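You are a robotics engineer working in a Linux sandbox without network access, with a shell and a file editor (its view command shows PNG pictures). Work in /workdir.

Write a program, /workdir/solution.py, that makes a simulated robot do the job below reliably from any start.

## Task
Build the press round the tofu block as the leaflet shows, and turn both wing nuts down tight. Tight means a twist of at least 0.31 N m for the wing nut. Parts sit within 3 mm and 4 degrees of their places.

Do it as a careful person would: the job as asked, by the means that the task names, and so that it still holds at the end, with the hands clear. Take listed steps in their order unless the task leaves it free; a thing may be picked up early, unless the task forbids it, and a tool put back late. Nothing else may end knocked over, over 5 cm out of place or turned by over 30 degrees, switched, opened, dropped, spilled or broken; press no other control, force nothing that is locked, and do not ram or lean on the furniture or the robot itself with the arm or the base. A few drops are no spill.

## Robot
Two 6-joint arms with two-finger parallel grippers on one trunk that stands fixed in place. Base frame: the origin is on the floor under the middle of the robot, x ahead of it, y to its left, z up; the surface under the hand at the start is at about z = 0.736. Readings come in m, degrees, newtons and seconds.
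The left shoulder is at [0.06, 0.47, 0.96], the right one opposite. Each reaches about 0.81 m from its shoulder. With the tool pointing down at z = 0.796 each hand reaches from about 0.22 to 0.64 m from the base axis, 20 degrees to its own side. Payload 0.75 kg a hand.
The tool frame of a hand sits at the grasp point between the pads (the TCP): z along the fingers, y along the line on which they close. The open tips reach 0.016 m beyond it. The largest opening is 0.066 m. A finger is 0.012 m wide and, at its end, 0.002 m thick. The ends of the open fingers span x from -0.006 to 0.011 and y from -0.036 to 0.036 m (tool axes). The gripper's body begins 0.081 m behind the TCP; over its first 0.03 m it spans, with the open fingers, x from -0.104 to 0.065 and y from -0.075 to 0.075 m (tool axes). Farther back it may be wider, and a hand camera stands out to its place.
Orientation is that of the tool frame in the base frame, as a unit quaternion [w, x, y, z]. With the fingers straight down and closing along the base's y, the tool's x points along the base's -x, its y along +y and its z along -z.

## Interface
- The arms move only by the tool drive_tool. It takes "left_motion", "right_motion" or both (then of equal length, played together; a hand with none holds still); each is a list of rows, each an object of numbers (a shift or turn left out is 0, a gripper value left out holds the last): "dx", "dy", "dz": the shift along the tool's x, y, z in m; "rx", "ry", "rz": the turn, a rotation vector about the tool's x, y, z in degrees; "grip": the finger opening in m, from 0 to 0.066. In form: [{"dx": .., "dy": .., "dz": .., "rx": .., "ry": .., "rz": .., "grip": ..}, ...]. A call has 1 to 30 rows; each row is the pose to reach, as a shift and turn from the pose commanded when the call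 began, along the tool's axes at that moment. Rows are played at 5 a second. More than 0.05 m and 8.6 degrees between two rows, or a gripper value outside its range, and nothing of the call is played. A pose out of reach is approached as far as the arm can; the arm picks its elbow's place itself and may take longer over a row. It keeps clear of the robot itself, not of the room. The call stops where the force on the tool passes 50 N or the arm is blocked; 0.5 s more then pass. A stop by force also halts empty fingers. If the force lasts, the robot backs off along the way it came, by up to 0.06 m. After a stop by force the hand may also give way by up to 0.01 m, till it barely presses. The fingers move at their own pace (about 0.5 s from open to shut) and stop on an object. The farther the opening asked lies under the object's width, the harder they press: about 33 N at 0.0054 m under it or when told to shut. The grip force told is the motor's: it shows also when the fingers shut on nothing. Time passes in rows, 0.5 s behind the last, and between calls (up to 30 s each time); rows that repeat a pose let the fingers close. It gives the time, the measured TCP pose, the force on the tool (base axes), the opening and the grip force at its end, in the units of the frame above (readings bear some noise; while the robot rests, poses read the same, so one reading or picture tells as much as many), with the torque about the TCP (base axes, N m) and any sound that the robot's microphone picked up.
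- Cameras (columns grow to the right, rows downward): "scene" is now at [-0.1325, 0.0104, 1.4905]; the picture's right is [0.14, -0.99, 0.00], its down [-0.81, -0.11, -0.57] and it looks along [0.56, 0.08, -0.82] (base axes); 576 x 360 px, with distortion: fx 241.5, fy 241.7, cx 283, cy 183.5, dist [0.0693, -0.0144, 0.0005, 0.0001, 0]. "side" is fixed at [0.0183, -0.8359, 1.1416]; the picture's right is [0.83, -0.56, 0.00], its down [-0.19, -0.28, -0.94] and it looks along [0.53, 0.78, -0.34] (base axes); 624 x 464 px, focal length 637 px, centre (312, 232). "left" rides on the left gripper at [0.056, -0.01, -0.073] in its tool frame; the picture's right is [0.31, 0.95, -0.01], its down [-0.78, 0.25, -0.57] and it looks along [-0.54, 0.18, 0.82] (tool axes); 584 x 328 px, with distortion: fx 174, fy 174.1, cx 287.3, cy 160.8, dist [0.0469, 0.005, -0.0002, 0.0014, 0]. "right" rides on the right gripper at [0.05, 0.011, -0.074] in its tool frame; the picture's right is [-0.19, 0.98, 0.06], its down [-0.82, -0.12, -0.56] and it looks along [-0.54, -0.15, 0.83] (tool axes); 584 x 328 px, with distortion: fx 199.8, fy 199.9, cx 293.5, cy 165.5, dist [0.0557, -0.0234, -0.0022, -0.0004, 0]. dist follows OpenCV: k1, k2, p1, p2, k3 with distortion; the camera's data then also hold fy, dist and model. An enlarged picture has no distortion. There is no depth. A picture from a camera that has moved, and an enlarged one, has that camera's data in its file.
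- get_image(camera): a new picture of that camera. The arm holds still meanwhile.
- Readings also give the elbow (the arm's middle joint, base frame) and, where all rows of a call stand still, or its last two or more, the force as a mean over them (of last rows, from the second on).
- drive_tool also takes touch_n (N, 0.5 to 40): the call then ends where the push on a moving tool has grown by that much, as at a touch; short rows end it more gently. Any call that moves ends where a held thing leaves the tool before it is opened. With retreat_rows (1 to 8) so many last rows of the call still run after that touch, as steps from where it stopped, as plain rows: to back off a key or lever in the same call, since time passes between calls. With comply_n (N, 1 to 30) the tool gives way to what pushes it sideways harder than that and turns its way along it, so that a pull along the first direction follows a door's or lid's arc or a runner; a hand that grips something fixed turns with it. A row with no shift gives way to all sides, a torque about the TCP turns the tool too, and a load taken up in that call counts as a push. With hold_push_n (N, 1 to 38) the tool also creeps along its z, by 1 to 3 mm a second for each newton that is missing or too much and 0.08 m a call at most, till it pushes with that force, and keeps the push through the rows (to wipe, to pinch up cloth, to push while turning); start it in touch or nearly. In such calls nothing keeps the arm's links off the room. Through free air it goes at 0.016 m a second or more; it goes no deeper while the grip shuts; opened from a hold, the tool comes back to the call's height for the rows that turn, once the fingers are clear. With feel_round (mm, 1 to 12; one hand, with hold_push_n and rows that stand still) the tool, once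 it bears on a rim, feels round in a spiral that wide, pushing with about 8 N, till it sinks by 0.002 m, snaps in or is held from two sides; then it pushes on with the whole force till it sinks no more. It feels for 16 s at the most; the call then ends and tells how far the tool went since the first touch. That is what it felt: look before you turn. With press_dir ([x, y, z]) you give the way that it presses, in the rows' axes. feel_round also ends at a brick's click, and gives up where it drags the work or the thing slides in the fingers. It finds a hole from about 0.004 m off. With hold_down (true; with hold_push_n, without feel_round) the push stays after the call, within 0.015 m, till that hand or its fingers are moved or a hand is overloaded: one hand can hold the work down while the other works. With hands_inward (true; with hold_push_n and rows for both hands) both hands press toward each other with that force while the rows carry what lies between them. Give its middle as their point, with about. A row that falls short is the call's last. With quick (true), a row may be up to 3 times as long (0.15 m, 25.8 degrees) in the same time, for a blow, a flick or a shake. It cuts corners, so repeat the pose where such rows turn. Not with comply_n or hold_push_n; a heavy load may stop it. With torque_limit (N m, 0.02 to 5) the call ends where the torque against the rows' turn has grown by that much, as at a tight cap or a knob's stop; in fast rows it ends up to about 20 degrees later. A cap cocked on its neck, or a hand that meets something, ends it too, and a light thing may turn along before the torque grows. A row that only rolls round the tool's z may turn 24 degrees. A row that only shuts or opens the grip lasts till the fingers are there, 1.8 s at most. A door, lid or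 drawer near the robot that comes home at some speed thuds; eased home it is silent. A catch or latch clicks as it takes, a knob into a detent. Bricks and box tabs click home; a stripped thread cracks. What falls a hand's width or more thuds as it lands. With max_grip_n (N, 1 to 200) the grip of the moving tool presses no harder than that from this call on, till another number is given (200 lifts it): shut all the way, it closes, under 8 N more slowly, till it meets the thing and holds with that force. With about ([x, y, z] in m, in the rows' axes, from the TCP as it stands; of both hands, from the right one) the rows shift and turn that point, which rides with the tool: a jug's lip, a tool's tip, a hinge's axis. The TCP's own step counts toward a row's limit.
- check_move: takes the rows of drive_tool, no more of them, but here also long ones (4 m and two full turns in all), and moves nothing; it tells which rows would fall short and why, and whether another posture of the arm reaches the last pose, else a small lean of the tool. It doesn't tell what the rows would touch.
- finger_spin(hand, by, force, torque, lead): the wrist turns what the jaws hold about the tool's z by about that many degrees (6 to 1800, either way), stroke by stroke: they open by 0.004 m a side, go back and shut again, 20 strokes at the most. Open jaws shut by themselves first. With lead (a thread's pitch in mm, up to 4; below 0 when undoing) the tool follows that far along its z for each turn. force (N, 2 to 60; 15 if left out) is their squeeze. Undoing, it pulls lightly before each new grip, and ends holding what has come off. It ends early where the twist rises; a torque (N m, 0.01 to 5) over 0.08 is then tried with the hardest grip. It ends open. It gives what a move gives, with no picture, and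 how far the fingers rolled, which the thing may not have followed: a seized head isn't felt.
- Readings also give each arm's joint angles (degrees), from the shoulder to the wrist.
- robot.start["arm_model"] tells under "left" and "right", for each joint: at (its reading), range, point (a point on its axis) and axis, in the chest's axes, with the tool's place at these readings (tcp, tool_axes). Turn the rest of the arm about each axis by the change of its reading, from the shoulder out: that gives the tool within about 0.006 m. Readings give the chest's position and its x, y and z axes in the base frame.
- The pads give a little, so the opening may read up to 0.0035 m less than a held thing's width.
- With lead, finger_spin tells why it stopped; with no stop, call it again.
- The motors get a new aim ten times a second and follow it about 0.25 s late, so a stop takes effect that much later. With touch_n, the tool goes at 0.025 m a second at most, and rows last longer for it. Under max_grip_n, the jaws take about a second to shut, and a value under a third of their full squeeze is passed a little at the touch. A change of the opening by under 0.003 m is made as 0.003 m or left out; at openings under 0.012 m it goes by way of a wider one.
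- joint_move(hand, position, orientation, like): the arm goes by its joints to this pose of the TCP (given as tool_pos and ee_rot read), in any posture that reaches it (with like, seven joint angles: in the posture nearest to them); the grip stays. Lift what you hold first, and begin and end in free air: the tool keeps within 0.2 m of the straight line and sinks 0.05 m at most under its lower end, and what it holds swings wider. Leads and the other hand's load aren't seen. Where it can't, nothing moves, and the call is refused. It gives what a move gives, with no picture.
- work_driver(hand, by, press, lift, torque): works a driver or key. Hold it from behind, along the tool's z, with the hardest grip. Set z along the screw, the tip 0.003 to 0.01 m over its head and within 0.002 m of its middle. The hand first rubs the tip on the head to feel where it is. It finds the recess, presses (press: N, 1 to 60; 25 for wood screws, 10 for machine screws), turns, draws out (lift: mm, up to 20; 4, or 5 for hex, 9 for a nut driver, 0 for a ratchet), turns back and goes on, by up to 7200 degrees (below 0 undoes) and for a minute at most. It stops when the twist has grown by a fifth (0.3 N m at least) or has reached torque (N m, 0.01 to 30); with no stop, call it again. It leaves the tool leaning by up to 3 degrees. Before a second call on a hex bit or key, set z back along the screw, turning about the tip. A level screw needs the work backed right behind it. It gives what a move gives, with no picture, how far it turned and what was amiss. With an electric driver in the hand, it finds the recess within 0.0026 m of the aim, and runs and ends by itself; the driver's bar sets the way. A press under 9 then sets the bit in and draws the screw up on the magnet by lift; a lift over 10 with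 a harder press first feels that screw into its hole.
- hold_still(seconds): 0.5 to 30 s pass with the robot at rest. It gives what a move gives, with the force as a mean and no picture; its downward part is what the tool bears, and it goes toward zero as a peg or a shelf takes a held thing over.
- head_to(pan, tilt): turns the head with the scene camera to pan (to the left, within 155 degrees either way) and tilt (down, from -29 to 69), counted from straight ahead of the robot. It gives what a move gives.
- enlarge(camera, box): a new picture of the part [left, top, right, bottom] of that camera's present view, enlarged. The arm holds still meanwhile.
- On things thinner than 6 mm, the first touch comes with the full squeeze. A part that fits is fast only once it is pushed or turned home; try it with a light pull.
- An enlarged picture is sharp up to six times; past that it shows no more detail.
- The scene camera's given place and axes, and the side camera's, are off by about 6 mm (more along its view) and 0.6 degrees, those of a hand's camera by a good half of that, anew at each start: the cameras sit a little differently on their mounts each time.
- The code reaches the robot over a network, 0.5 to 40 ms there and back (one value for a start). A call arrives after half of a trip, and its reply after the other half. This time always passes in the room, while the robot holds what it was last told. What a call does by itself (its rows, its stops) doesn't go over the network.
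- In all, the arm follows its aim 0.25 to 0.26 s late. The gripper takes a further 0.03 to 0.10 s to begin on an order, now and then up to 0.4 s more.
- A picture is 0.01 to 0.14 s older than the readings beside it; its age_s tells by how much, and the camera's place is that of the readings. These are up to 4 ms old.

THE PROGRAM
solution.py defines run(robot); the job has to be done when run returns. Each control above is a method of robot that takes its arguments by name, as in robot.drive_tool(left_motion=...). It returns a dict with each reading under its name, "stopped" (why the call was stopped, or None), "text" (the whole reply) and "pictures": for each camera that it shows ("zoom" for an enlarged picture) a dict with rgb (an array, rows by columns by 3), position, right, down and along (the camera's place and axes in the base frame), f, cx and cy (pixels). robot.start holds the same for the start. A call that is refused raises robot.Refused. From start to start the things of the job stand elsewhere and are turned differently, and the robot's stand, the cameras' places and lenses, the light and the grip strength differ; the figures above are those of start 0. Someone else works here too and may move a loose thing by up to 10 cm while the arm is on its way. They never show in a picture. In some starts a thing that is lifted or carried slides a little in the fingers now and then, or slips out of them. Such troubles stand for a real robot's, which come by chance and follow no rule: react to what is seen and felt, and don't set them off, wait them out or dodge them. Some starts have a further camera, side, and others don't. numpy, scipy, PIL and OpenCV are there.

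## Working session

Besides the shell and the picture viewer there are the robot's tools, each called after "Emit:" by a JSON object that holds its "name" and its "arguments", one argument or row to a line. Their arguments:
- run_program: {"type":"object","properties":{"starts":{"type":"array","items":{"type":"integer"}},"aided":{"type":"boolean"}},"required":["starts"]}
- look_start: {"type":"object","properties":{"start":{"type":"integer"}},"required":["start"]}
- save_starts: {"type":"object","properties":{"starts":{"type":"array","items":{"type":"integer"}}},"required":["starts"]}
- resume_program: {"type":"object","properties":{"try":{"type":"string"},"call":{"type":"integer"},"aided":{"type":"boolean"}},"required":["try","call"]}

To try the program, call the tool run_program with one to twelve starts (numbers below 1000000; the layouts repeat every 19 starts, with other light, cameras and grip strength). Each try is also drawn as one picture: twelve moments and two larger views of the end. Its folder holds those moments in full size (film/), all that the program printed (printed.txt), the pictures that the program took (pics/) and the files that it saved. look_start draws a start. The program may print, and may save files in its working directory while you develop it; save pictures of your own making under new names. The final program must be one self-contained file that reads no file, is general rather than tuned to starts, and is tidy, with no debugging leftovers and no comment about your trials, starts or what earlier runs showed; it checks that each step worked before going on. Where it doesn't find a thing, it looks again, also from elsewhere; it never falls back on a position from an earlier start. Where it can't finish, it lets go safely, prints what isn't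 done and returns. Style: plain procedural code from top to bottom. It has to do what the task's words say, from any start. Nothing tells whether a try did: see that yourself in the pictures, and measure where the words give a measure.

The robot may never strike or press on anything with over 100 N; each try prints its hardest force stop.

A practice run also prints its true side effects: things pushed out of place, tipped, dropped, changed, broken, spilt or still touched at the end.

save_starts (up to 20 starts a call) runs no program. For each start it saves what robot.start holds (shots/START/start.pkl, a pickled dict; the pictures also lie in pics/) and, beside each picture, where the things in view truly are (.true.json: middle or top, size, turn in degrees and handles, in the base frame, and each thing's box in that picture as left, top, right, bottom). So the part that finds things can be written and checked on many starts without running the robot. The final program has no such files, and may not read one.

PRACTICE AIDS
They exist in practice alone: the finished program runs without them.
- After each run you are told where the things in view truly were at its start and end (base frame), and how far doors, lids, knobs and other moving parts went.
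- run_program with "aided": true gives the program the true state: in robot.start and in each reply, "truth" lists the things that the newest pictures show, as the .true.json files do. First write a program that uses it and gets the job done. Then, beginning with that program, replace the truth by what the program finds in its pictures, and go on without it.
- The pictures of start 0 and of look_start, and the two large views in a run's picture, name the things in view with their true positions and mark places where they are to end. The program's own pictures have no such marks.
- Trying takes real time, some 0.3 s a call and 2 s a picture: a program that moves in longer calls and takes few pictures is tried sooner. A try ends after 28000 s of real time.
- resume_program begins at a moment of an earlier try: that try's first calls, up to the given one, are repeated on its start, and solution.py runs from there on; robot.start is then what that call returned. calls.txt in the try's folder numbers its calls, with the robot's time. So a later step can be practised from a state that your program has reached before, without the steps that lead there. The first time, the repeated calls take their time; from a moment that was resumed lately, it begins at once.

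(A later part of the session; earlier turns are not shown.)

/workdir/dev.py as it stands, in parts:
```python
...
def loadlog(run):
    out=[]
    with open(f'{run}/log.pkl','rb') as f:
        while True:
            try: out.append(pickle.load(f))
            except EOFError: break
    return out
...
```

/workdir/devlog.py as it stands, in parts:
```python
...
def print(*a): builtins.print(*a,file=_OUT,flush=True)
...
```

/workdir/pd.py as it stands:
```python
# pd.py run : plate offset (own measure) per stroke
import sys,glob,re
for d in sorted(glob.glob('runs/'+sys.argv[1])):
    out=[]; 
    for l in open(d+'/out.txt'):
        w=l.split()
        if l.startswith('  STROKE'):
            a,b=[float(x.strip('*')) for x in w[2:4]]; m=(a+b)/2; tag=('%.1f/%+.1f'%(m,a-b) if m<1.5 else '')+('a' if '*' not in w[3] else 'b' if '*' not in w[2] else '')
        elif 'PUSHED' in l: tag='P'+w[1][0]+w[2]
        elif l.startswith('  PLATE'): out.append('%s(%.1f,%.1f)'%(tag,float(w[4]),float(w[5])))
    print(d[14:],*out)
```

```bash
cd /workdir
cat nh.py; PYTHONPATH=$PYTHONPATH:/workdir python - <<'E'
from dev import loadlog
L=loadlog('runs/032_start58')
for n,kw,r in L[-3:]:
    if r.get('truth'): print([t for t in r['truth'] if t['name'] in('wing nut','cross bar')]); break
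E
```

```text
# nh.py run starts : nut height estimates minus truth per side
import sys,re,numpy as np,pickle,glob
from dev import loadlog
for st in sys.argv[2:]:
    run='runs/%s_start%s'%(sys.argv[1],st); L={r['n']:r for n,k,r in loadlog(run)}; size=pickle.load(open(glob.glob(run+'/cell*')[0],'rb'))['size']
    E={'left':[],'right':[]}; H={'left':[],'right':[]}
    for l in open(run+'/out.txt'):
        m=re.match(r'\s+\[(\d+)\] look',l)
        if m: n=int(m[1])
        m=re.match(r'\s+NUT h (\S+) (\w+)',l)
        if m:
            T=sum((L[i].get('truth') or [] for i in(n,n-1,n-2)),[]); b=[t for t in T if t['name']=='press base'][0]
            t=[t for t in T if t['name']=='wing nut' and (t['centre'][1]>b['centre'][1])==(m[2]=='left') and t['centre'][2]>b['centre'][2]]
            if t:
                h=(t[0]['foot_top_z'][0]+t[0]['foot_top_z'][1]+t[0]['centre'][2])/3-9.9*size-b['foot_top_z'][0]-128*size; h*=1e3
                E[m[2]].append(float(m[1])-h); H[m[2]].append(h)
    k=min(len(H['left']),len(H['right']))
    print(st,*['%s %.2f+-%.2f'%(s,np.mean(e),np.std(e)) for s,e in E.items()])
    for s in H: print('    ',s[0],*['%.1f'%h for h in H[s][1:]])
[{'name': 'cross bar', 'centre': [0.348, -0.03, 0.866], 'size': [0.264, 0.03, 0.019], 'yaw': -91.0, 'tilt': 0, 'foot_top_z': [0.856, 0.875]}, {'name': 'wing nut', 'centre': [0.349, 0.08, 0.897], 'size': [0.045, 0.017, 0.022], 'yaw': 0.0, 'tilt': 0, 'foot_top_z': [0.886, 0.908]}, {'name': 'wing nut', 'centre': [0.347, -0.143, 0.897], 'size': [0.045, 0.017, 0.022], 'yaw': 93.0, 'tilt': 0, 'foot_top_z': [0.886, 0.908]}]
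```

```bash
cd /workdir && cat > th.py <<'E'
# th.py glob : thread phase of each nut from truth
import sys,re,numpy as np,pickle,glob
from dev import loadlog
for run in sorted(glob.glob('runs/'+sys.argv[1])):
    L={r['n']:r for n,k,r in loadlog(run)}; size=pickle.load(open(glob.glob(run+'/cell*')[0],'rb'))['size']
    D={'left':[],'right':[]}; first={}; pend=None
    def tr(n,side):
        T=sum((L[i].get('truth') or [] for i in(n,n-1,n-2)),[]); b=[t for t in T if t['name']=='press base'][0]
        t=[t for t in T if t['name']=='wing nut' and (t['centre'][1]>b['centre'][1])==(side=='left') and t['centre'][2]>b['centre'][2]]
        if t: return ((t[0]['foot_top_z'][0]+t[0]['foot_top_z'][1]+t[0]['centre'][2])/3-9.9*size-(b['foot_top_z'][0]+b['foot_top_z'][1]+b['centre'][2])/3-59*size)*1e3,t[0]['yaw']-b['yaw']
    for l in open(run+'/out.txt'):
        m=re.match(r'\s+\[(\d+)\] look',l)
        if m: n=int(m[1])
        if l.startswith('   start') and pend is None: pend=n
        m=re.match(r'\s+NUT h (\S+) (\w+)',l)
        if m:
            if pend: first[m[2]]=tr(pend,m[2]); pend=None
            t=tr(n,m[2])
            if t: D[m[2]].append((*t,float(m[1])))
    out=[]
    for s,d in D.items():
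        if len(d)<5: continue
        h,y,own=np.array(d).T; free=h>1.2
        ph=np.angle(np.exp(2j*np.pi*(h/1.25-y/360))[free].mean())/2/np.pi; R=abs(np.exp(2j*np.pi*(h/1.25-y/360))[free].mean())
        exact=1.25*(y/360+ph+np.round(h/1.25-y/360-ph)); t0=(first[s][1]-y[0]-150)%360+150
        out.append('%s phase %.2f R %.2f h1 %.2f turn %.0f h0 %.2f bias %.2f+-%.2f'%(s[0],ph%.5*1.25,R,exact[0],t0,exact[0]+t0/360*1.25,(own-exact)[free][2:].mean(),(own-exact)[free][2:].std()))
    print(run[14:].rjust(3),'%.3f'%(size*1e3),' | '.join(out))
E
PYTHONPATH=$PYTHONPATH:/workdir python th.py '032*'; PYTHONPATH=$PYTHONPATH:/workdir python th.py '030*'
```

```text
  1 1.080 l phase 0.17 R 0.37 h1 7.53 turn 311 h0 8.61 bias 0.36+-0.26 | r phase 0.50 R 0.59 h1 7.58 turn 301 h0 8.63 bias 0.00+-0.61
 58 1.078 l phase 0.40 R 0.36 h1 7.76 turn 312 h0 8.85 bias 0.11+-0.18 | r phase 0.07 R 0.55 h1 7.77 turn 302 h0 8.82 bias -0.27+-0.16
 59 0.962 l phase 0.59 R 0.87 h1 5.44 turn 314 h0 6.53 bias 0.05+-0.26 | r phase 0.17 R 0.86 h1 5.40 turn 295 h0 6.42 bias -0.17+-0.28
  6 0.997 l phase 0.21 R 0.23 h1 7.57 turn 310 h0 8.65 bias 0.40+-0.10 | r phase 0.44 R 0.30 h1 7.53 turn 296 h0 8.56 bias -0.06+-0.34
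 60 1.028 l phase 0.24 R 0.87 h1 8.86 turn 307 h0 9.93 bias 0.21+-0.09 | r phase 0.08 R 0.85 h1 8.43 turn 297 h0 9.46 bias -0.03+-0.22
 61 1.055 l phase 0.20 R 0.54 h1 6.31 turn 310 h0 7.39 bias 0.07+-0.21 | r phase 0.46 R 0.53 h1 6.30 turn 298 h0 7.33 bias 0.34+-0.25
 76 1.031 l phase 0.54 R 0.91 h1 6.00 turn 317 h0 7.10 bias 0.33+-0.14 | r phase 0.29 R 0.78 h1 5.50 turn 298 h0 6.53 bias 0.05+-0.26
 77 1.083 l phase 0.07 R 0.32 h1 7.43 turn 309 h0 8.50 bias 0.18+-0.28 | r phase 0.31 R 0.54 h1 7.40 turn 300 h0 8.44 bias 0.42+-0.26
 78 0.963 l phase 0.48 R 0.87 h1 5.98 turn 309 h0 7.05 bias 0.27+-0.15 | r phase 0.03 R 0.88 h1 5.27 turn 292 h0 6.28 bias -0.06+-0.46
 81 1.012 l phase 0.46 R 0.64 h1 7.20 turn 308 h0 8.27 bias 0.04+-0.30 | r phase 0.13 R 0.69 h1 7.24 turn 322 h0 8.36 bias -0.32+-0.49
 83 1.037 l phase 0.37 R 0.87 h1 7.73 turn 309 h0 8.80 bias 0.51+-0.21 | r phase 0.06 R 0.88 h1 7.78 turn 297 h0 8.81 bias 0.25+-0.52
 84 0.999 l phase 0.27 R 0.23 h1 6.99 turn 315 h0 8.08 bias 0.17+-0.36 | r phase 0.20 R 0.38 h1 6.06 turn 293 h0 7.08 bias 0.06+-0.54
  0 1.031 l phase 0.18 R 0.93 h1 5.64 turn 315 h0 6.74 bias 0.37+-0.14 | r phase 0.21 R 0.85 h1 5.42 turn 298 h0 6.46 bias -0.20+-0.35
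  1 1.080 l phase 0.47 R 0.62 h1 7.84 turn 309 h0 8.91 bias 0.23+-0.26 | r phase 0.45 R 0.57 h1 7.53 turn 300 h0 8.57 bias 0.19+-0.63
 23 1.053 l phase 0.24 R 0.69 h1 6.34 turn 312 h0 7.42 bias 0.84+-0.19 | r phase 0.00 R 0.59 h1 6.47 turn 298 h0 7.50 bias 0.06+-0.36
 57 1.030 l phase 0.56 R 0.93 h1 5.41 turn 314 h0 6.50 bias 0.60+-0.15 | r phase 0.30 R 0.83 h1 5.51 turn 298 h0 6.54 bias -0.00+-0.38
 58 1.078 l phase 0.44 R 0.46 h1 7.81 turn 308 h0 8.88 bias 0.12+-0.22 | r phase 0.03 R 0.53 h1 7.76 turn 296 h0 8.78 bias -0.24+-0.23
 59 0.962 
  6 0.996 
 60 1.029 l phase 0.01 R 0.83 h1 8.63 turn 307 h0 9.69 bias 0.33+-0.15 | r phase 0.40 R 0.84 h1 8.12 turn 297 h0 9.15 bias 0.14+-0.43
 61 1.055 l phase 0.12 R 0.76 h1 6.23 turn 312 h0 7.31 bias 0.17+-0.17 | r phase 0.32 R 0.73 h1 6.78 turn 300 h0 7.82 bias 0.39+-0.30
 62 1.011 l phase 0.41 R 0.63 h1 7.15 turn 310 h0 8.22 bias -0.26+-0.10 | r phase 0.11 R 0.53 h1 7.21 turn 294 h0 8.23 bias -0.55+-0.23
 64 1.035 l phase 0.18 R 0.83 h1 8.17 turn 310 h0 9.25 bias 0.05+-0.14 | r phase 0.32 R 0.81 h1 8.66 turn 298 h0 9.69 bias 0.25+-0.23
 65 0.998 l phase 0.05 R 0.29 h1 6.14 turn 314 h0 7.23 bias -0.32+-0.41 | r phase 0.61 R 0.28 h1 6.47 turn 293 h0 7.48 bias -0.28+-0.31
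```

```bash
cd /workdir && ls && wc -l src/*.py && cat src/l_nuts.py src/n_run.py
```

```text
ba.py
build.py
cr.py
d1.py
dev.py
devlog.py
ed.py
f.py
jd.py
jl.py
lint.py
lr.py
m.py
mont.py
n.py
nh.py
nl.sh
nq.py
o.sh
p.py
pd.py
pics
pl.py
runs
s.py
shots
sim.py
solution.py
src
start0
t1.py
t10.py
t11.py
t12.py
t13.py
t14.py
t15.py
t16.py
t17.py
t2.py
t3.py
t4.py
t5.py
t6.py
t7.py
t8.py
t9.py
th.py
tr.py
tz.py
which.py
x1.py
   104 src/a_geometry.py
   238 src/b_shapes.py
   303 src/c_vision.py
   138 src/d_search.py
    99 src/e_kinematics.py
   210 src/f_motion.py
   403 src/g_look.py
   359 src/h_plan.py
   177 src/i_steps.py
    64 src/j_base.py
   270 src/k_build.py
   228 src/l_nuts.py
   117 src/n_run.py
  2710 total
# ---------------------------------------------------------------- the wing nuts
# Both nuts are run down together by their wing tips, for under a slanting bar the tofu and the plate creep aside.
# That grip slips before a nut is tight, so in the end the fingers' edges push the wings round.

TIGHT, WRIST_FRICTION = 0.31, 0.1
WANTED_TWIST = 1.5 * TIGHT + WRIST_FRICTION
PITCH, NEARLY_DOWN = 1.25 * MM, 1.0 * MM


def built_nuts(cell):
    return [part for part in cell["built"] if part["kind"] == "nut"]


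def nut_height(cell, nut):
    return (nut["pose"] - place_pose(cell, nut["place"]))[2, 3]


def heading_of(joints):
    return joints[5] - joints[0]


def wing_grip(nut):
    return nut["pose"] @ level_pose(Z * (TIP + 5) * MM, 90 * DEG) @ turn(Y * np.pi)


def wing_heading(nut, near=-12 * DEG):
    """The heading, near the given one, at which the hand closes on the wing tips."""
    return near + wrap(heading_of(joints_for(nut["arm"], wing_grip(nut))) - near, np.pi)


def round_nut(nut, heading):
    return wing_grip(nut) @ turn(Z * (heading - heading_of(joints_for(nut["arm"], wing_grip(nut)))))


def note_turn(nut, angle):
    nut["pose"] = nut["pose"] @ level_pose(-Z * PITCH * angle / (2 * np.pi), -angle)


def roll_hands(cell, nuts, heading, pace=16 * DEG, **options):
    """Rolls the nuts' hands to that heading; a nut that is held turns along. Tells whether they got there."""
    arms = [nut["arm"] for nut in nuts]
    before = [arm["joints"][5] for arm in arms]
    turns = [(heading - heading_of(arm["command"])) * np.eye(6)[5] for arm in arms]
    shares = np.linspace(0, 1, int(np.abs(turns).max() / pace) + 2)[1:, None]
    try:
        play(cell, [(arm, arm["command"] + shares * whole) for arm, whole in zip(arms, turns)], **options)
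        arrived = True
    except Failed:
        arrived = False
    for nut, arm, first in zip(nuts, arms, before):
        note_turn(nut, (arm["joints"][5] - first) * (arm["grip"] == 0))
    return arrived


def start_nut(cell, arm, aim):
    """Sets the nut on the tip of its rod and turns it nearly once round. Tells whether it then resists a light pull."""
    nut, middle = arm["held"], [arm["hold"][:3, 3]]
    nut.update(place=aim["place"], arm=arm, seated=False, resisted=0)
    headings = heading_of(arm["command"]) + np.linspace(0, HIGHEST[5] - arm["command"][5], 5)
    for heading in [*headings[1:], None]:
        seat = level_pose(place_pose(cell, nut["place"])[:3, 3], yaw_of(hand_pose(arm) @ arm["hold"]))
        goal = seat @ inverse(arm["hold"])
        if heading is not None:
            print('   start', sink(cell, arm, goal, middle, 5 * MM) / MM)
            steer(cell, arm, goal, middle, 0)
            roll_hands(cell, [nut], heading, 8 * DEG)
    height = height_over(arm, goal, middle)
    step_to(cell, arm, shift(Z * (height + 6 * MM)) @ goal, middle, False)
    see_load(cell, arm, 2)
    print('   PULL %.1f %.1f seen %.1f' % (height / MM, height_over(arm, goal, middle) / MM, nut_height(cell, nut) / MM), cell['robot'].last[arm['side'] + '_contact_force'])
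    if nut_height(cell, nut) > 10.3 * cell["size"]:
        step_to(cell, arm, shift(Z * 0.02) @ goal, middle)
        roll_hands(cell, [nut], headings[0])
        return False
    step_to(cell, arm, shift(Z * (height + MM)) @ goal, middle, False)
    set_grip(cell, arm, OPEN)
    arm["held"] = None
    look_at_nut(cell, nut)
    rise(cell, arm)
    return True


def look_at_nut(cell, nut, trust=1.0):
    """Sees how the nut is turned, and corrects its height by that share of what shows."""
    axis, height = place_pose(cell, nut["place"])[:2, 3], nut["pose"][2, 3]
    for yaw in yaw_of(nut["pose"]) + np.r_[0, 45, -45, 90] * DEG:
        nut["pose"] = level_pose(np.r_[axis, height], yaw)
        if look(cell, nut["arm"], nut, [0.3 * MM, 0.3 * MM, 1.5 * MM, 0, 0, 6 * DEG]) and nut["match"] > 0.72:
            print('   NUT h %.2f' % (nut_height(cell, nut) / MM), nut['arm']['side'], 'base', cell["base"]["pose"][:2, 3] / MM, '%.1f' % (yaw_of(cell["base"]["pose"]) / DEG))
            nut["pose"] = shift(Z * (1 - trust) * (height - nut["pose"][2, 3])) @ nut["pose"]
            return
    raise Failed("a nut is not seen on its rod")


def centre_on(cell, nut):
    arm = nut["arm"]
    goal, tips = round_nut(nut, heading_of(arm["joints"])), [Z * 0.01]
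    if abs(height_over(arm, goal, tips)) > MM or abs(level_misses(arm, goal, tips)).max() > 2 * MM:
        line_up(cell, arm, goal, tips, 0.7 * MM, False)
    else:
        centre(cell, arm, goal, tips, 0.7 * MM, 0.5)


def reach_nut(cell, nut):
    arm = nut["arm"]
    arm["grip"] = OPEN
    travel(cell, arm, joints_for(arm, shift(Z * HOVER) @ round_nut(nut, 0)))
    look_at_nut(cell, nut)
    line_up(cell, arm, shift(Z * 4 * MM) @ round_nut(nut, 0), [FINGERTIP], 2 * MM)
    centre_on(cell, nut)


def close_gently(cell, arm, width, opening):
    """Closes on a nut where it is so many mm wide, without jolting the press."""
    for arm["grip"], force in zip(np.r_[width + 10, opening, opening] * cell["size"], (200, 5, 200)):
        play(cell, [(arm, [arm["command"]] * 4)], max_grip_n=force)


def hold_press(cell, nut):
    """Holds the press still by the hub of this nut, with the hand's bracket turned away from the other hand."""
    away = -45 * DEG * np.sign(nut["arm"]["shoulder"][1])
    roll_hands(cell, [nut], np.clip(wing_heading(nut, away + 90 * DEG) - 90 * DEG, away - 60 * DEG, away + 60 * DEG))
    centre_on(cell, nut)
    close_gently(cell, nut["arm"], 16.5, 13.5)


def open_hands(cell):
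    for arm in cell["arms"]:
        arm["grip"] = OPEN
    play(cell, [(arm, [arm["command"]] * 3) for arm in cell["arms"]])


def plate_drift(cell):
    """How far the plate is off its place along the bar."""
    return (inverse(cell["base"]["pose"]) @ parts_of(cell, "plate")[0]["pose"])[0, 3]


def lag(cell, nut, drift):
    """How far a nut is behind. The plate creeps toward the lower nut, so the one that it has drifted from is to lead."""
    return nut_height(cell, nut) - np.sign(nut["place"][0]) * np.clip(0.1 * drift, -0.35 * MM, 0.35 * MM)


def turn_nuts(cell, nuts, drift):
    """Turns the free nuts by up to half a turn, slowly where they may seat. One that is ahead waits for the other."""
    free = [nut for nut in nuts if not nut["seated"]]
    most = max(lag(cell, nut, drift) for nut in free)
    turning = sorted((nut for nut in free if lag(cell, nut, drift) > most - 0.3 * PITCH), key=wing_heading)
    may_seat = len(free) < 2 or np.mean([nut_height(cell, nut) for nut in nuts]) < NEARLY_DOWN
    print('  STROKE t%.0f' % cell['robot'].last['time'], *['%.2f%s' % (nut_height(cell, n) / MM, '*' * among(n, turning)) for n in nuts])
    for nut in nuts:
        if not among(nut, turning):
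            hold_press(cell, nut)
    roll_hands(cell, turning, wing_heading(turning[0]))
    for nut in turning:
        centre_on(cell, nut)
    pace, limit = (5 * DEG, 0.16) if may_seat else (16 * DEG, 0.3)
    for nut, heading in zip(turning, [wing_heading(nut) for nut in turning[1:]] + [90 * DEG]):
        close_gently(cell, nut["arm"], WING_SPAN, 0)
        if abs(nut["arm"]["opening"] - WING_SPAN * cell["size"]) > 5 * MM:
            raise Failed("the fingers missed a nut's wings")
        if not roll_hands(cell, turning, max(heading, heading_of(nut["arm"]["command"])), pace, torque_limit=limit):
            for stopped in turning:
                stopped["seated"] = True
            break
    open_hands(cell)


def push_wings(cell, nut, last):
    """Rolls on in small steps, beyond that heading only while the nut resists. Tells whether the twist was reached."""
    arm = nut["arm"]
    log = []
    for _ in range(90):
        resists = -arm["twist"] > 1.5 * WRIST_FRICTION
        if -arm["twist"] > WANTED_TWIST or heading_of(arm["command"]) > last and not resists:
            break
        roll_hands(cell, [nut], heading_of(arm["command"]) + (0.5 if resists else 1) * DEG)
        log.append('%.1f:%.2f' % ((heading_of(arm["joints"]) - last) / DEG + 12, -arm["twist"]))
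    print('   WIND', arm['side'], 't%.0f' % cell['robot'].last['time'], *log)
    return -arm["twist"] > WANTED_TWIST


def push_tight(cell, nut, other):
    """Pushes the wings of a seated nut round, and counts how often in a row it has resisted the wanted twist."""
    arm, base = nut["arm"], cell["base"]
    before = inverse(base["pose"]) @ nut["pose"]
    hold_press(cell, other)
    touch = wing_heading(nut, 20 * DEG - arm["joints"][0]) - 40 * DEG
    roll_hands(cell, [nut], touch - 7 * DEG)
    centre_on(cell, nut)
    set_grip(cell, arm, 24 * cell["size"])
    nut["seated"] = push_wings(cell, nut, touch + 12 * DEG)
    note_turn(nut, heading_of(arm["joints"]) - touch)
    roll_hands(cell, [nut], heading_of(arm["command"]) - 5 * DEG)
    open_hands(cell)
    roll_hands(cell, [nut], 0)
    look(cell, arm, base, [3 * MM, 3 * MM, 0, 0, 0, 2 * DEG])
    look_at_nut(cell, nut, 0.4)
    if abs(wrap(yaw_of(inverse(base["pose"] @ before) @ nut["pose"]), np.pi)) > 7 * DEG:
        nut["resisted"], other["resisted"] = 0, min(other["resisted"], 1)
    nut["resisted"] = nut["resisted"] + 1 if nut["seated"] else 0
    print('   PUSHED', arm['side'], '%.0f' % (yaw_of(inverse(base["pose"] @ before) @ nut["pose"]) / -DEG), nut['resisted'])


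def tighten_nuts(cell):
    """Runs the nuts down and tightens them in turn, till each has resisted twice without moving on."""
    inspect(cell)
    nuts, drifts = built_nuts(cell), [plate_drift(cell)] * 2
    for nut in nuts:
        reach_nut(cell, nut)
    while min(nut["resisted"] for nut in nuts) < 2:
        if len(drifts) > 45:
            raise Failed("the nuts don't get tight")
        foreseen = drifts[-1] + 3 * (drifts[-1] - drifts[-2])
        first, other = sorted(nuts, key=lambda nut: (nut["resisted"], -lag(cell, nut, foreseen)))
        if first["seated"]:
            push_tight(cell, first, other)
        else:
            turn_nuts(cell, nuts, foreseen)
        measure_press(cell)
        drifts.append(plate_drift(cell))
        print('  PLATE t%.0f' % cell['robot'].last['time'], *['%s %.2f/%d %.2f %.2f' % (p['kind'], p['match'], p['seen'], *(inverse(cell["base"]["pose"]) @ p['pose'])[:2, 3] / MM) for p in parts_of(cell, 'plate') + parts_of(cell, 'bar')])
        for nut in nuts:
            look_at_nut(cell, nut, 0.4)
    for nut in nuts:
        rise(cell, nut["arm"])
    inspect(cell)


# ---------------------------------------------------------------- the whole job

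def dish_offset(cell):
    """How far the dish was slid and turned, as a share of what is allowed."""
    offsets = [offset_from(dish["pose"], dish["home"]) for dish in parts_of(cell, "dish") if "home" in dish]
    return max((max(length(offset[:2]) / 0.05, abs(offset[5]) / (30 * DEG)) for offset in offsets), default=0)


def return_dish(cell):
    cell["dish moves"] += 1
    review(cell)
    dish = parts_of(cell, "dish")[0]
    home = turned_like(dish["home"], dish["pose"])
    x, y, yaw = combinations(*[(-1, -0.5, 0, 0.5, 1)] * 3)
    spots = np.array([twist(offset, home[:3, 3]) @ home for offset in np.c_[x, y, 0 * x, np.outer(yaw, Z) * 12] * 0.02])
    costs = np.where(gaps(dish["shape"], spots, obstacles(cell, dish)) > 4 * MM, x ** 2 + y ** 2 + yaw ** 2, np.inf)
    plan = staging_plan(cell, [dish], spots @ inverse(dish["pose"]), costs)
    if not np.isfinite(plan["cost"]):
        raise Failed("the dish can't be put back")
    print('DISH', plan['cost'], gd(plan['grip']), difference(plan['spot'], home) / U6)
    stage(cell, plan)


def steps_left(cell):
    """What is not done yet, in its order."""
    done = {"survey": cell["fixtures"], "base": cell["pulled"], **{kind: not free_places(cell, kind) for kind in STEPS},
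            "dish": dish_offset(cell) < 0.72 or cell["dish moves"] > 2,
            "tightening": sum(nut["resisted"] > 1 for nut in built_nuts(cell)) == 2}
    return [step for step in done if not done[step]]


def do_step(cell, step, failures):
    if step == "survey":
        survey(cell, (0, 12, -12)[failures % 3])
    elif step == "base":
        pull_base(cell)
    elif step == "dish":
        return_dish(cell)
    elif step == "tightening":
        tighten_nuts(cell)
    else:
        build_in(cell, step)


def free_hand(cell, arm):
    """Stands the load somewhere safe if there still is one, and opens the fingers."""
    part = arm["held"]
    if part and not among(part, cell["built"]) and part["kind"] != "dish":
        set_grip(cell, arm, 0, grip_force(part))
        if arm["opening"] < 2 * MM:
            arm["held"] = None
        else:
            move_straight(cell, arm, shift(Z * 0.02) @ hand_pose(arm), 5 * MM)
            see_load(cell, arm, 3)
            put_away(cell, arm, part["pose"])
    if any(length(centre_of(nut) - hand_pose(arm)[:3, 3]) < 0.025 for nut in built_nuts(cell)):
        set_grip(cell, arm, OPEN)
        rise(cell, arm)
    elif arm["held"] or arm["grip"] == 0:
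        let_go(cell, arm)


def recover(cell):
    """Frees the hands and looks at everything anew. The part that was last handled is searched for afresh."""
    for arm in cell["arms"]:
        free_hand(cell, arm)
    for part, pose in cell.pop("last grips", ()):
        cell["failed grips"].append((part["kind"], pose))
        if part["kind"] != "dish" and not among(part, cell["built"]):
            forget_part(cell, part)
    review(cell)
    inspect(cell)


def withdraw(cell, arm):
    """Frees the hand and takes it away from the work."""
    for _ in range(3):
        try:
            free_hand(cell, arm)
            park(cell, *(other for other in cell["arms"] if other is not arm))
            return
        except (Failed, cell["robot"].Refused) as trouble:
            print(f"Trouble in letting go: {trouble}.")


def report(cell):
    faults = steps_left(cell) + [f"the {part['kind']} is {astray(cell, part, 0) / MM:.0f} mm off its place"
                                 for part in cell["built"] if astray(cell, part, 0) > 3 * MM]
    faults += ["the dish is not back in its place"] * int(dish_offset(cell) > 1)
    print(f"Not done: {', '.join(faults)}." if faults else "The press is built and both nuts are tight.")


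def new_cell(robot):
    """All that is known about the robot and the things on the table."""
    return {"robot": robot, "arms": [new_arm(robot.start, side) for side in SIDES], "parts": [], "built": [],
            "fixtures": [], "failed grips": [], "pulled": False, "rebuilt": False, "dish moves": 0}


def run(robot):
    """Does step after step. Where one fails, it frees the hands, looks at everything anew and goes on from there."""
    cell, failures = new_cell(robot), 0
    for _ in range(70):
        try:
            if failures and "survey" not in steps_left(cell):
                recover(cell)
            do_step(cell, steps_left(cell)[0], failures)
            failures = 0
        except (Failed, robot.Refused) as trouble:
            print(f"Trouble: {trouble}.")
            failures += 1
        if failures > 5 or not steps_left(cell):
            break
    for arm in cell["arms"]:
        withdraw(cell, arm)
    report(cell)
```

```bash
cd /workdir && cat src/k_build.py
```

```text
# ---------------------------------------------------------------- building the press

# In the leaflet's order: a part's places on the base (x, y, z in mm, and its turn), how far above them it starts to
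# engage, and the boards that it has to line up with.
STEPS = {"tofu": ([(0, 0, BED, 0)], 0, ()),
         "narrow side": ([(0, y, DECK, 0) for y in (0.35 - SIDE_Y, SIDE_Y - 0.35)], 0, ()),
         "wide end": ([(x, 0, DECK, 90) for x in (-END_X, END_X)], 20, ("narrow side",)),
         "wide side": ([(0, y, DECK + 20, 0) for y in (-SIDE_Y, SIDE_Y)], 20, ("wide end",)),
         "narrow end": ([(x, 0, DECK + 40, 90) for x in (-END_X, END_X)], 20, ("wide side",)),
         "plate": ([(0, 0, BED + TOFU, 0)], 18, ("wide side", "narrow end")),
         "bar": ([(0, 0, BED + TOFU + PLATE, 0)], 40, ()),
         "collar": ([(x, 0, BED + TOFU + PLATE + BAR, 0) for x in (-ROD_X, ROD_X)], 22, ()),
         "nut": ([(x, 0, BED + TOFU + PLATE + BAR + COLLAR, 0) for x in (-ROD_X, ROD_X)], 12, ())}
TOLERANCES = {"tofu": 1.8 * MM, "narrow side": 1.3 * MM, "wide end": 2 * MM, "plate": 1.5 * MM}


def free_places(cell, kind):
    return [place for place in STEPS[kind][0] if all(part["place"] != place for part in cell["built"])]


def place_pose(cell, place):
    return cell["base"]["pose"] @ level_pose(np.array(place[:3]) * cell["size"], place[3] * DEG)


def seat_pose(cell, kind, place):
    """Where a part is lowered. This follows the boards that are there; the first boards land clear of the bed."""
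    seat = shift(outward(cell, place) * 2.3 * MM * (kind == "narrow side")) @ place_pose(cell, place)
    posts = carry_points(cell["base"]["pose"], np.array(box_corners((-END_X, -SIDE_Y, 0), (END_X, SIDE_Y, 0))[::2])
                         * cell["size"]) * [1, 1, 0] + Z * seat[2, 3]
    rates, moves = [], []
    for board in (part for part in cell["built"] if part["kind"] in STEPS[kind][2]):
        own = place_pose(cell, board["place"])
        motion = twist(offset_from(board["pose"], own), own[:3, 3])
        for post in posts:
            on_board, on_seat = (abs(carry_points(inverse(pose), post)[1]) < 5 * MM for pose in (own, seat))
            if on_board and (on_seat or kind == "plate"):
                rates.append(np.c_[X, Y, np.cross(Z, post - seat[:3, 3])][:2])
                moves.append((carry_points(motion, post) - post)[:2])
    if rates:
        x, y, yaw = np.linalg.lstsq(np.concatenate(rates), np.concatenate(moves))[0]
        seat = twist(np.r_[x, y, 0, 0, 0, yaw], seat[:3, 3]) @ seat
    return seat


def aims_for(cell, kind):
    """The ways in which a part may be put into a free place, each with a cost."""
    turns = [turn(Z * yaw * DEG) for yaw in range(0, 360, {"collar": 90, "nut": 30}.get(kind, 180))]
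    return [dict(place=place, turn=yaw, pose=place_pose(cell, place) @ yaw, hover=approach(cell, kind, place)[0, 2])
            for place in free_places(cell, kind) for yaw in turns]


def outward(cell, place):
    return cell["base"]["pose"][:3, :3] @ unit(np.r_[place[:2], 0])


def approach(cell, kind, place):
    """The shifts from a seat at which a part stops on its way in. The lowest boards come down wide of the tofu."""
    entry = STEPS[kind][1]
    stops = [(52, 9), (entry + 10, 4)] if place[2] == DECK else [(entry + 18, 0), (entry + 9, 0)]
    return np.array(stops + [(entry + 3, 0)]) @ [Z, outward(cell, place)] * cell["size"]


def lower_into(cell, arm, pose, height):
    """Lowers the load to that height over the pose. Where it catches, it is rubbed round, lifted and tried again.

    A wide end is only tried straight, as rubbing would roll the loose boards under it over.
    """
    goal, ends = pose @ inverse(arm["hold"]), load_ends(arm)
    aim, radius = goal, 0 if arm["held"]["kind"] == "wide end" else 1.2 * MM
    for way in [0 * X] * 3 + [X, -X, Y, -Y, 0 * X] * (radius > 0):
        caught = sink(cell, arm, aim, ends, height + 0.5 * MM)
        if caught < height + 2.5 * MM:
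            return True
        steer(cell, arm, goal, ends, 0, radius)
        print('      rub', difference(goal, hand_pose(arm)) / U6)
        if height_over(arm, goal, ends) > caught - 1.5 * MM:
            aim = shift(way * radius) @ goal
            line_up(cell, arm, shift(Z * (caught + 2.5 * MM)) @ aim, ends, 0.8 * MM, False)
    return False


def best_aim(cell, arm, width):
    part = arm["held"]
    aims = aims_for(cell, part["kind"])
    costs = place_costs(cell, arm, part, aims, inverse(arm["hold"])[None], width)[:, 0]
    if not np.isfinite(costs.min()):
        raise Failed(f"the {part['kind']} sits badly in the fingers")
    if part["kind"] == "nut":
        costs += [0.5 * joints_for(arm, aim["pose"] @ inverse(arm["hold"]))[5] for aim in aims]
    print('   aim', aims[costs.argmin()]['place'], costs.min())
    return aims[costs.argmin()]


def bring_over(cell, arm, aim, stops):
    """Takes the load to one stop over its seat after the other, by sight."""
    for stop in stops:
        check_load(cell, arm)
        seat = seat_pose(cell, arm["held"]["kind"], aim["place"]) @ aim["turn"]
        line_up(cell, arm, shift(stop) @ seat @ inverse(arm["hold"]), load_ends(arm),
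                0.7 * MM + 0.15 * length(stop - stops[-1]))
    return seat


def press_view(cell):
    return scene_view(cell, carry_points(cell["base"]["pose"], 1.1 * cell["base"]["shape"]["corners"]))


def check_seat(cell, arm, part):
    """Checks that the part sits down in its place. Where the hand's camera doubts that, the head's one decides."""
    seen = look(cell, arm, part, np.r_[[1.5 * MM] * 3, 2 * DEG, DEG, DEG], part["pose"][:3, :3])
    seat = turned_like(place_pose(cell, part["place"]), part["pose"])
    offset = difference(seat, part["pose"])
    print('   PLACED', part["kind"], offset / U6)
    if seen and carry_points(part["pose"], part_ends(part))[:, 2].max() < seat[2, 3] + 3 * MM and length(offset[:3]) < 0.015:
        part["pose"] = twist(offset * [1, 1, 0, 0, 0, 1], seat[:3, 3]) @ seat
        return
    park(cell)
    doubted, part["pose"] = part["pose"], seat
    if not refit(cell, [press_view(cell)], [part], MM, DEG) or part["match"] < 0.85 or astray(cell, part) > 2.5 * MM:
        part["pose"] = doubted
        raise Failed(f"the {part['kind']} does not sit down in its place")


def settle(cell, arm, place):
    """Slides the load, which rests on its seat, exactly into its place and lets go."""
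    part = arm["held"]
    if part["kind"] in TOLERANCES and see_load(cell, arm):
        goal = turned_like(place_pose(cell, place), part["pose"]) @ inverse(arm["hold"])
        if abs(level_misses(arm, goal, load_ends(arm))).max() > 3.5 * MM:
            step_to(cell, arm, goal, load_ends(arm), False)
        centre(cell, arm, goal, load_ends(arm), 0.45 * TOLERANCES[part["kind"]], 1)
    let_go(cell, arm, 0.055)
    part["place"] = place
    check_seat(cell, arm, part)


def seat_part(cell, arm, aim, seat):
    """Lowers the load into the seat, draws it to the true place once it has engaged, and sets it down there.

    What the rods guide is let go just before it touches, so that it doesn't drag the plate along.
    """
    kind = arm["held"]["kind"]
    if STEPS[kind][2]:
        if not lower_into(cell, arm, seat, 5.5 * MM):
            return False
        seat = place_pose(cell, aim["place"]) @ aim["turn"]
        centre(cell, arm, seat @ inverse(arm["hold"]), load_ends(arm), 1.2 * MM, 0.5)
    if not lower_into(cell, arm, seat, 2 * MM * (kind in ("bar", "collar"))):
        return False
    settle(cell, arm, aim["place"])
    return True


def put_in(cell, arm, grip):
    part = arm["held"]
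    aim = best_aim(cell, arm, grip["width"])
    stops = approach(cell, part["kind"], aim["place"])
    travel(cell, arm, joints_for(arm, shift(stops[0]) @ aim["pose"] @ inverse(arm["hold"])))
    for _ in range(3 if part["kind"] == "nut" else 2):
        seat = bring_over(cell, arm, aim, stops[1:])
        if start_nut(cell, arm, aim) if part["kind"] == "nut" else seat_part(cell, arm, aim, seat):
            cell["built"].append(part)
            return
    raise Failed(f"the {part['kind']} does not go into its place")


def astray(cell, part, ends=1.0):
    """How far a built part is from its place, at that share of the way from its middle to its farther end."""
    seat, points = turned_like(place_pose(cell, part["place"]), part["pose"]), ends * part_ends(part)
    return np.linalg.norm(carry_points(part["pose"], points) - carry_points(seat, points), axis=1).max()


def unbuild(cell, part):
    """Counts the part and all that rests on it as not built. Tells whether that can be, which a nut on top forbids."""
    later = list(STEPS)[list(STEPS).index(part["kind"]) + 1:]
    on_top = [other for other in cell["built"] if other["kind"] in later
              and (part["kind"] != "collar" or other["place"][0] == part["place"][0])]
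    free = all(other["kind"] != "nut" for other in on_top)
    cell["built"] = [other for other in cell["built"] if not (free and among(other, on_top + [part]))]
    return free


def measure_press(cell):
    """Measures the press part by part. Gives the views by which it did."""
    views, press = [press_view(cell)], press_parts(cell)
    if not refit(cell, views, press, 2 * MM, 1.5 * DEG):
        raise Failed("the press is not where it was")
    fit(views, press, [sliding(part, 0.7 * MM, 0.6 * DEG) for part in press], loose_parts(cell))
    return views


def inspect(cell):
    """Measures the press with the arms away. A part that has left its place is looked for."""
    park(cell)
    views = measure_press(cell)
    for part in [part for part in cell["built"][::-1] if part["match"] < 0.8 and part["seen"] > 40]:
        faint = part["match"] < 0.5 and part["kind"] != "nut"
        print('  DOUBT', part['kind'], part['match'], part['seen'])
        if not refit(cell, views, [part], 2 * MM, 1.5 * DEG) and faint and unbuild(cell, part):
            forget_part(cell, part)
            raise Failed(f"the {part['kind']} has left its place")


def best_grip(cell, part, which):
    """The best plan for taking the part where it is by a grip with that property."""
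    grips, plans = grips_on(cell, part), []
    for arm in cell["arms"]:
        options = pick_options(cell, arm, part, subset(grips, grips[which]))
        plans += [dict(cost=cost, arm=arm, grip=subset(options, 0)) for cost in options["cost"][:1]]
    return cheapest(plans)


def straighten(cell):
    """Measures the press, and sets right the lowest parts for as long as nothing holds them in their places.

    If the tofu has shifted under the upper boards, these are taken off again, once.
    """
    for lap in range(4):
        inspect(cell)
        print('  INSPECT', *['%s %.2f %s' % (p['kind'][::7], p['match'], (offset_from(p['pose'], place_pose(cell, p['place'])) / U6)[[0, 1, 5]]) for p in cell['built']])
        if 5 < len(cell["built"]) < 10 and astray(cell, cell["built"][0]) > 2.9 * MM and not cell["rebuilt"]:
            cell.update(rebuilt=True, built=cell["built"][:5])
            clear_press(cell)
        count = len(cell["built"])
        movable = cell["built"][:3 if count < 5 else int(count == 5)] + cell["built"][9:] * (count == 10)
        strays = [part for part in movable if astray(cell, part) > TOLERANCES[part["kind"]] * (1 + 0.2 * lap)]
        plan = best_grip(cell, strays[0], "placing") if strays else dict(cost=np.inf)
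        if not np.isfinite(plan["cost"]):
            return
        print('ADJUST', strays[0]['kind'], '%.1f' % plan['cost'], plan['arm']['side'], gd(plan['grip']))
        take_hold(cell, plan["arm"], strays[0], plan["grip"], grip_force(strays[0]))
        settle(cell, plan["arm"], strays[0]["place"])


def clear_press(cell):
    """Takes off whatever lies on the press without being in a place, from the top down."""
    for part in sorted(loose_parts(cell), key=lambda part: -centre_of(part)[2]):
        if centre_of(part)[2] > TABLE + DECK * MM and gaps(part["shape"], [part["pose"]], press_parts(cell))[0] < 0.025:
            plan = best_grip(cell, part, "balanced")
            if not np.isfinite(plan["cost"]):
                raise Failed(f"the {part['kind']} can't be taken off the press")
            print('CLEAR', part['kind'], '%.1f' % plan['cost'], plan['arm']['side'], gd(plan['grip']))
            pick_up(cell, plan["arm"], part, plan["grip"])
            put_away(cell, plan["arm"], part["pose"])


def build_in(cell, kind):
    clear_press(cell)
    straighten(cell)
    park(cell)
    cell["press view"] = press_view(cell)
    for _ in range(7):
        aims = aims_for(cell, kind)
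        plan = cheapest(plan_transfer(cell, part, aims) for part in loose_parts(cell) if part["kind"] == kind)
        if not np.isfinite(plan["cost"]):
            raise Failed(f"no {kind} is found where a hand can take it")
        print('PLAN', plan['part']['kind'], '%.1f' % plan['cost'], plan['arm']['side'], gd(plan['grip']) if 'grip' in plan else 'DRAG', (plan['slide'], difference(plan['part']['pose'], plan['spot']) / U6) if 'spot' in plan else '')
        if "drag" in plan:
            drag(cell, plan)
        elif "spot" in plan:
            stage(cell, plan)
        elif fallen(plan["part"]):
            stage(cell, dict(plan, spot=plan["part"]["pose"], slide=False))
        else:
            pick_up(cell, plan["arm"], plan["part"], plan["grip"])
            put_in(cell, plan["arm"], plan["grip"])
            return
    raise Failed(f"the {kind} could not be brought within reach")
```

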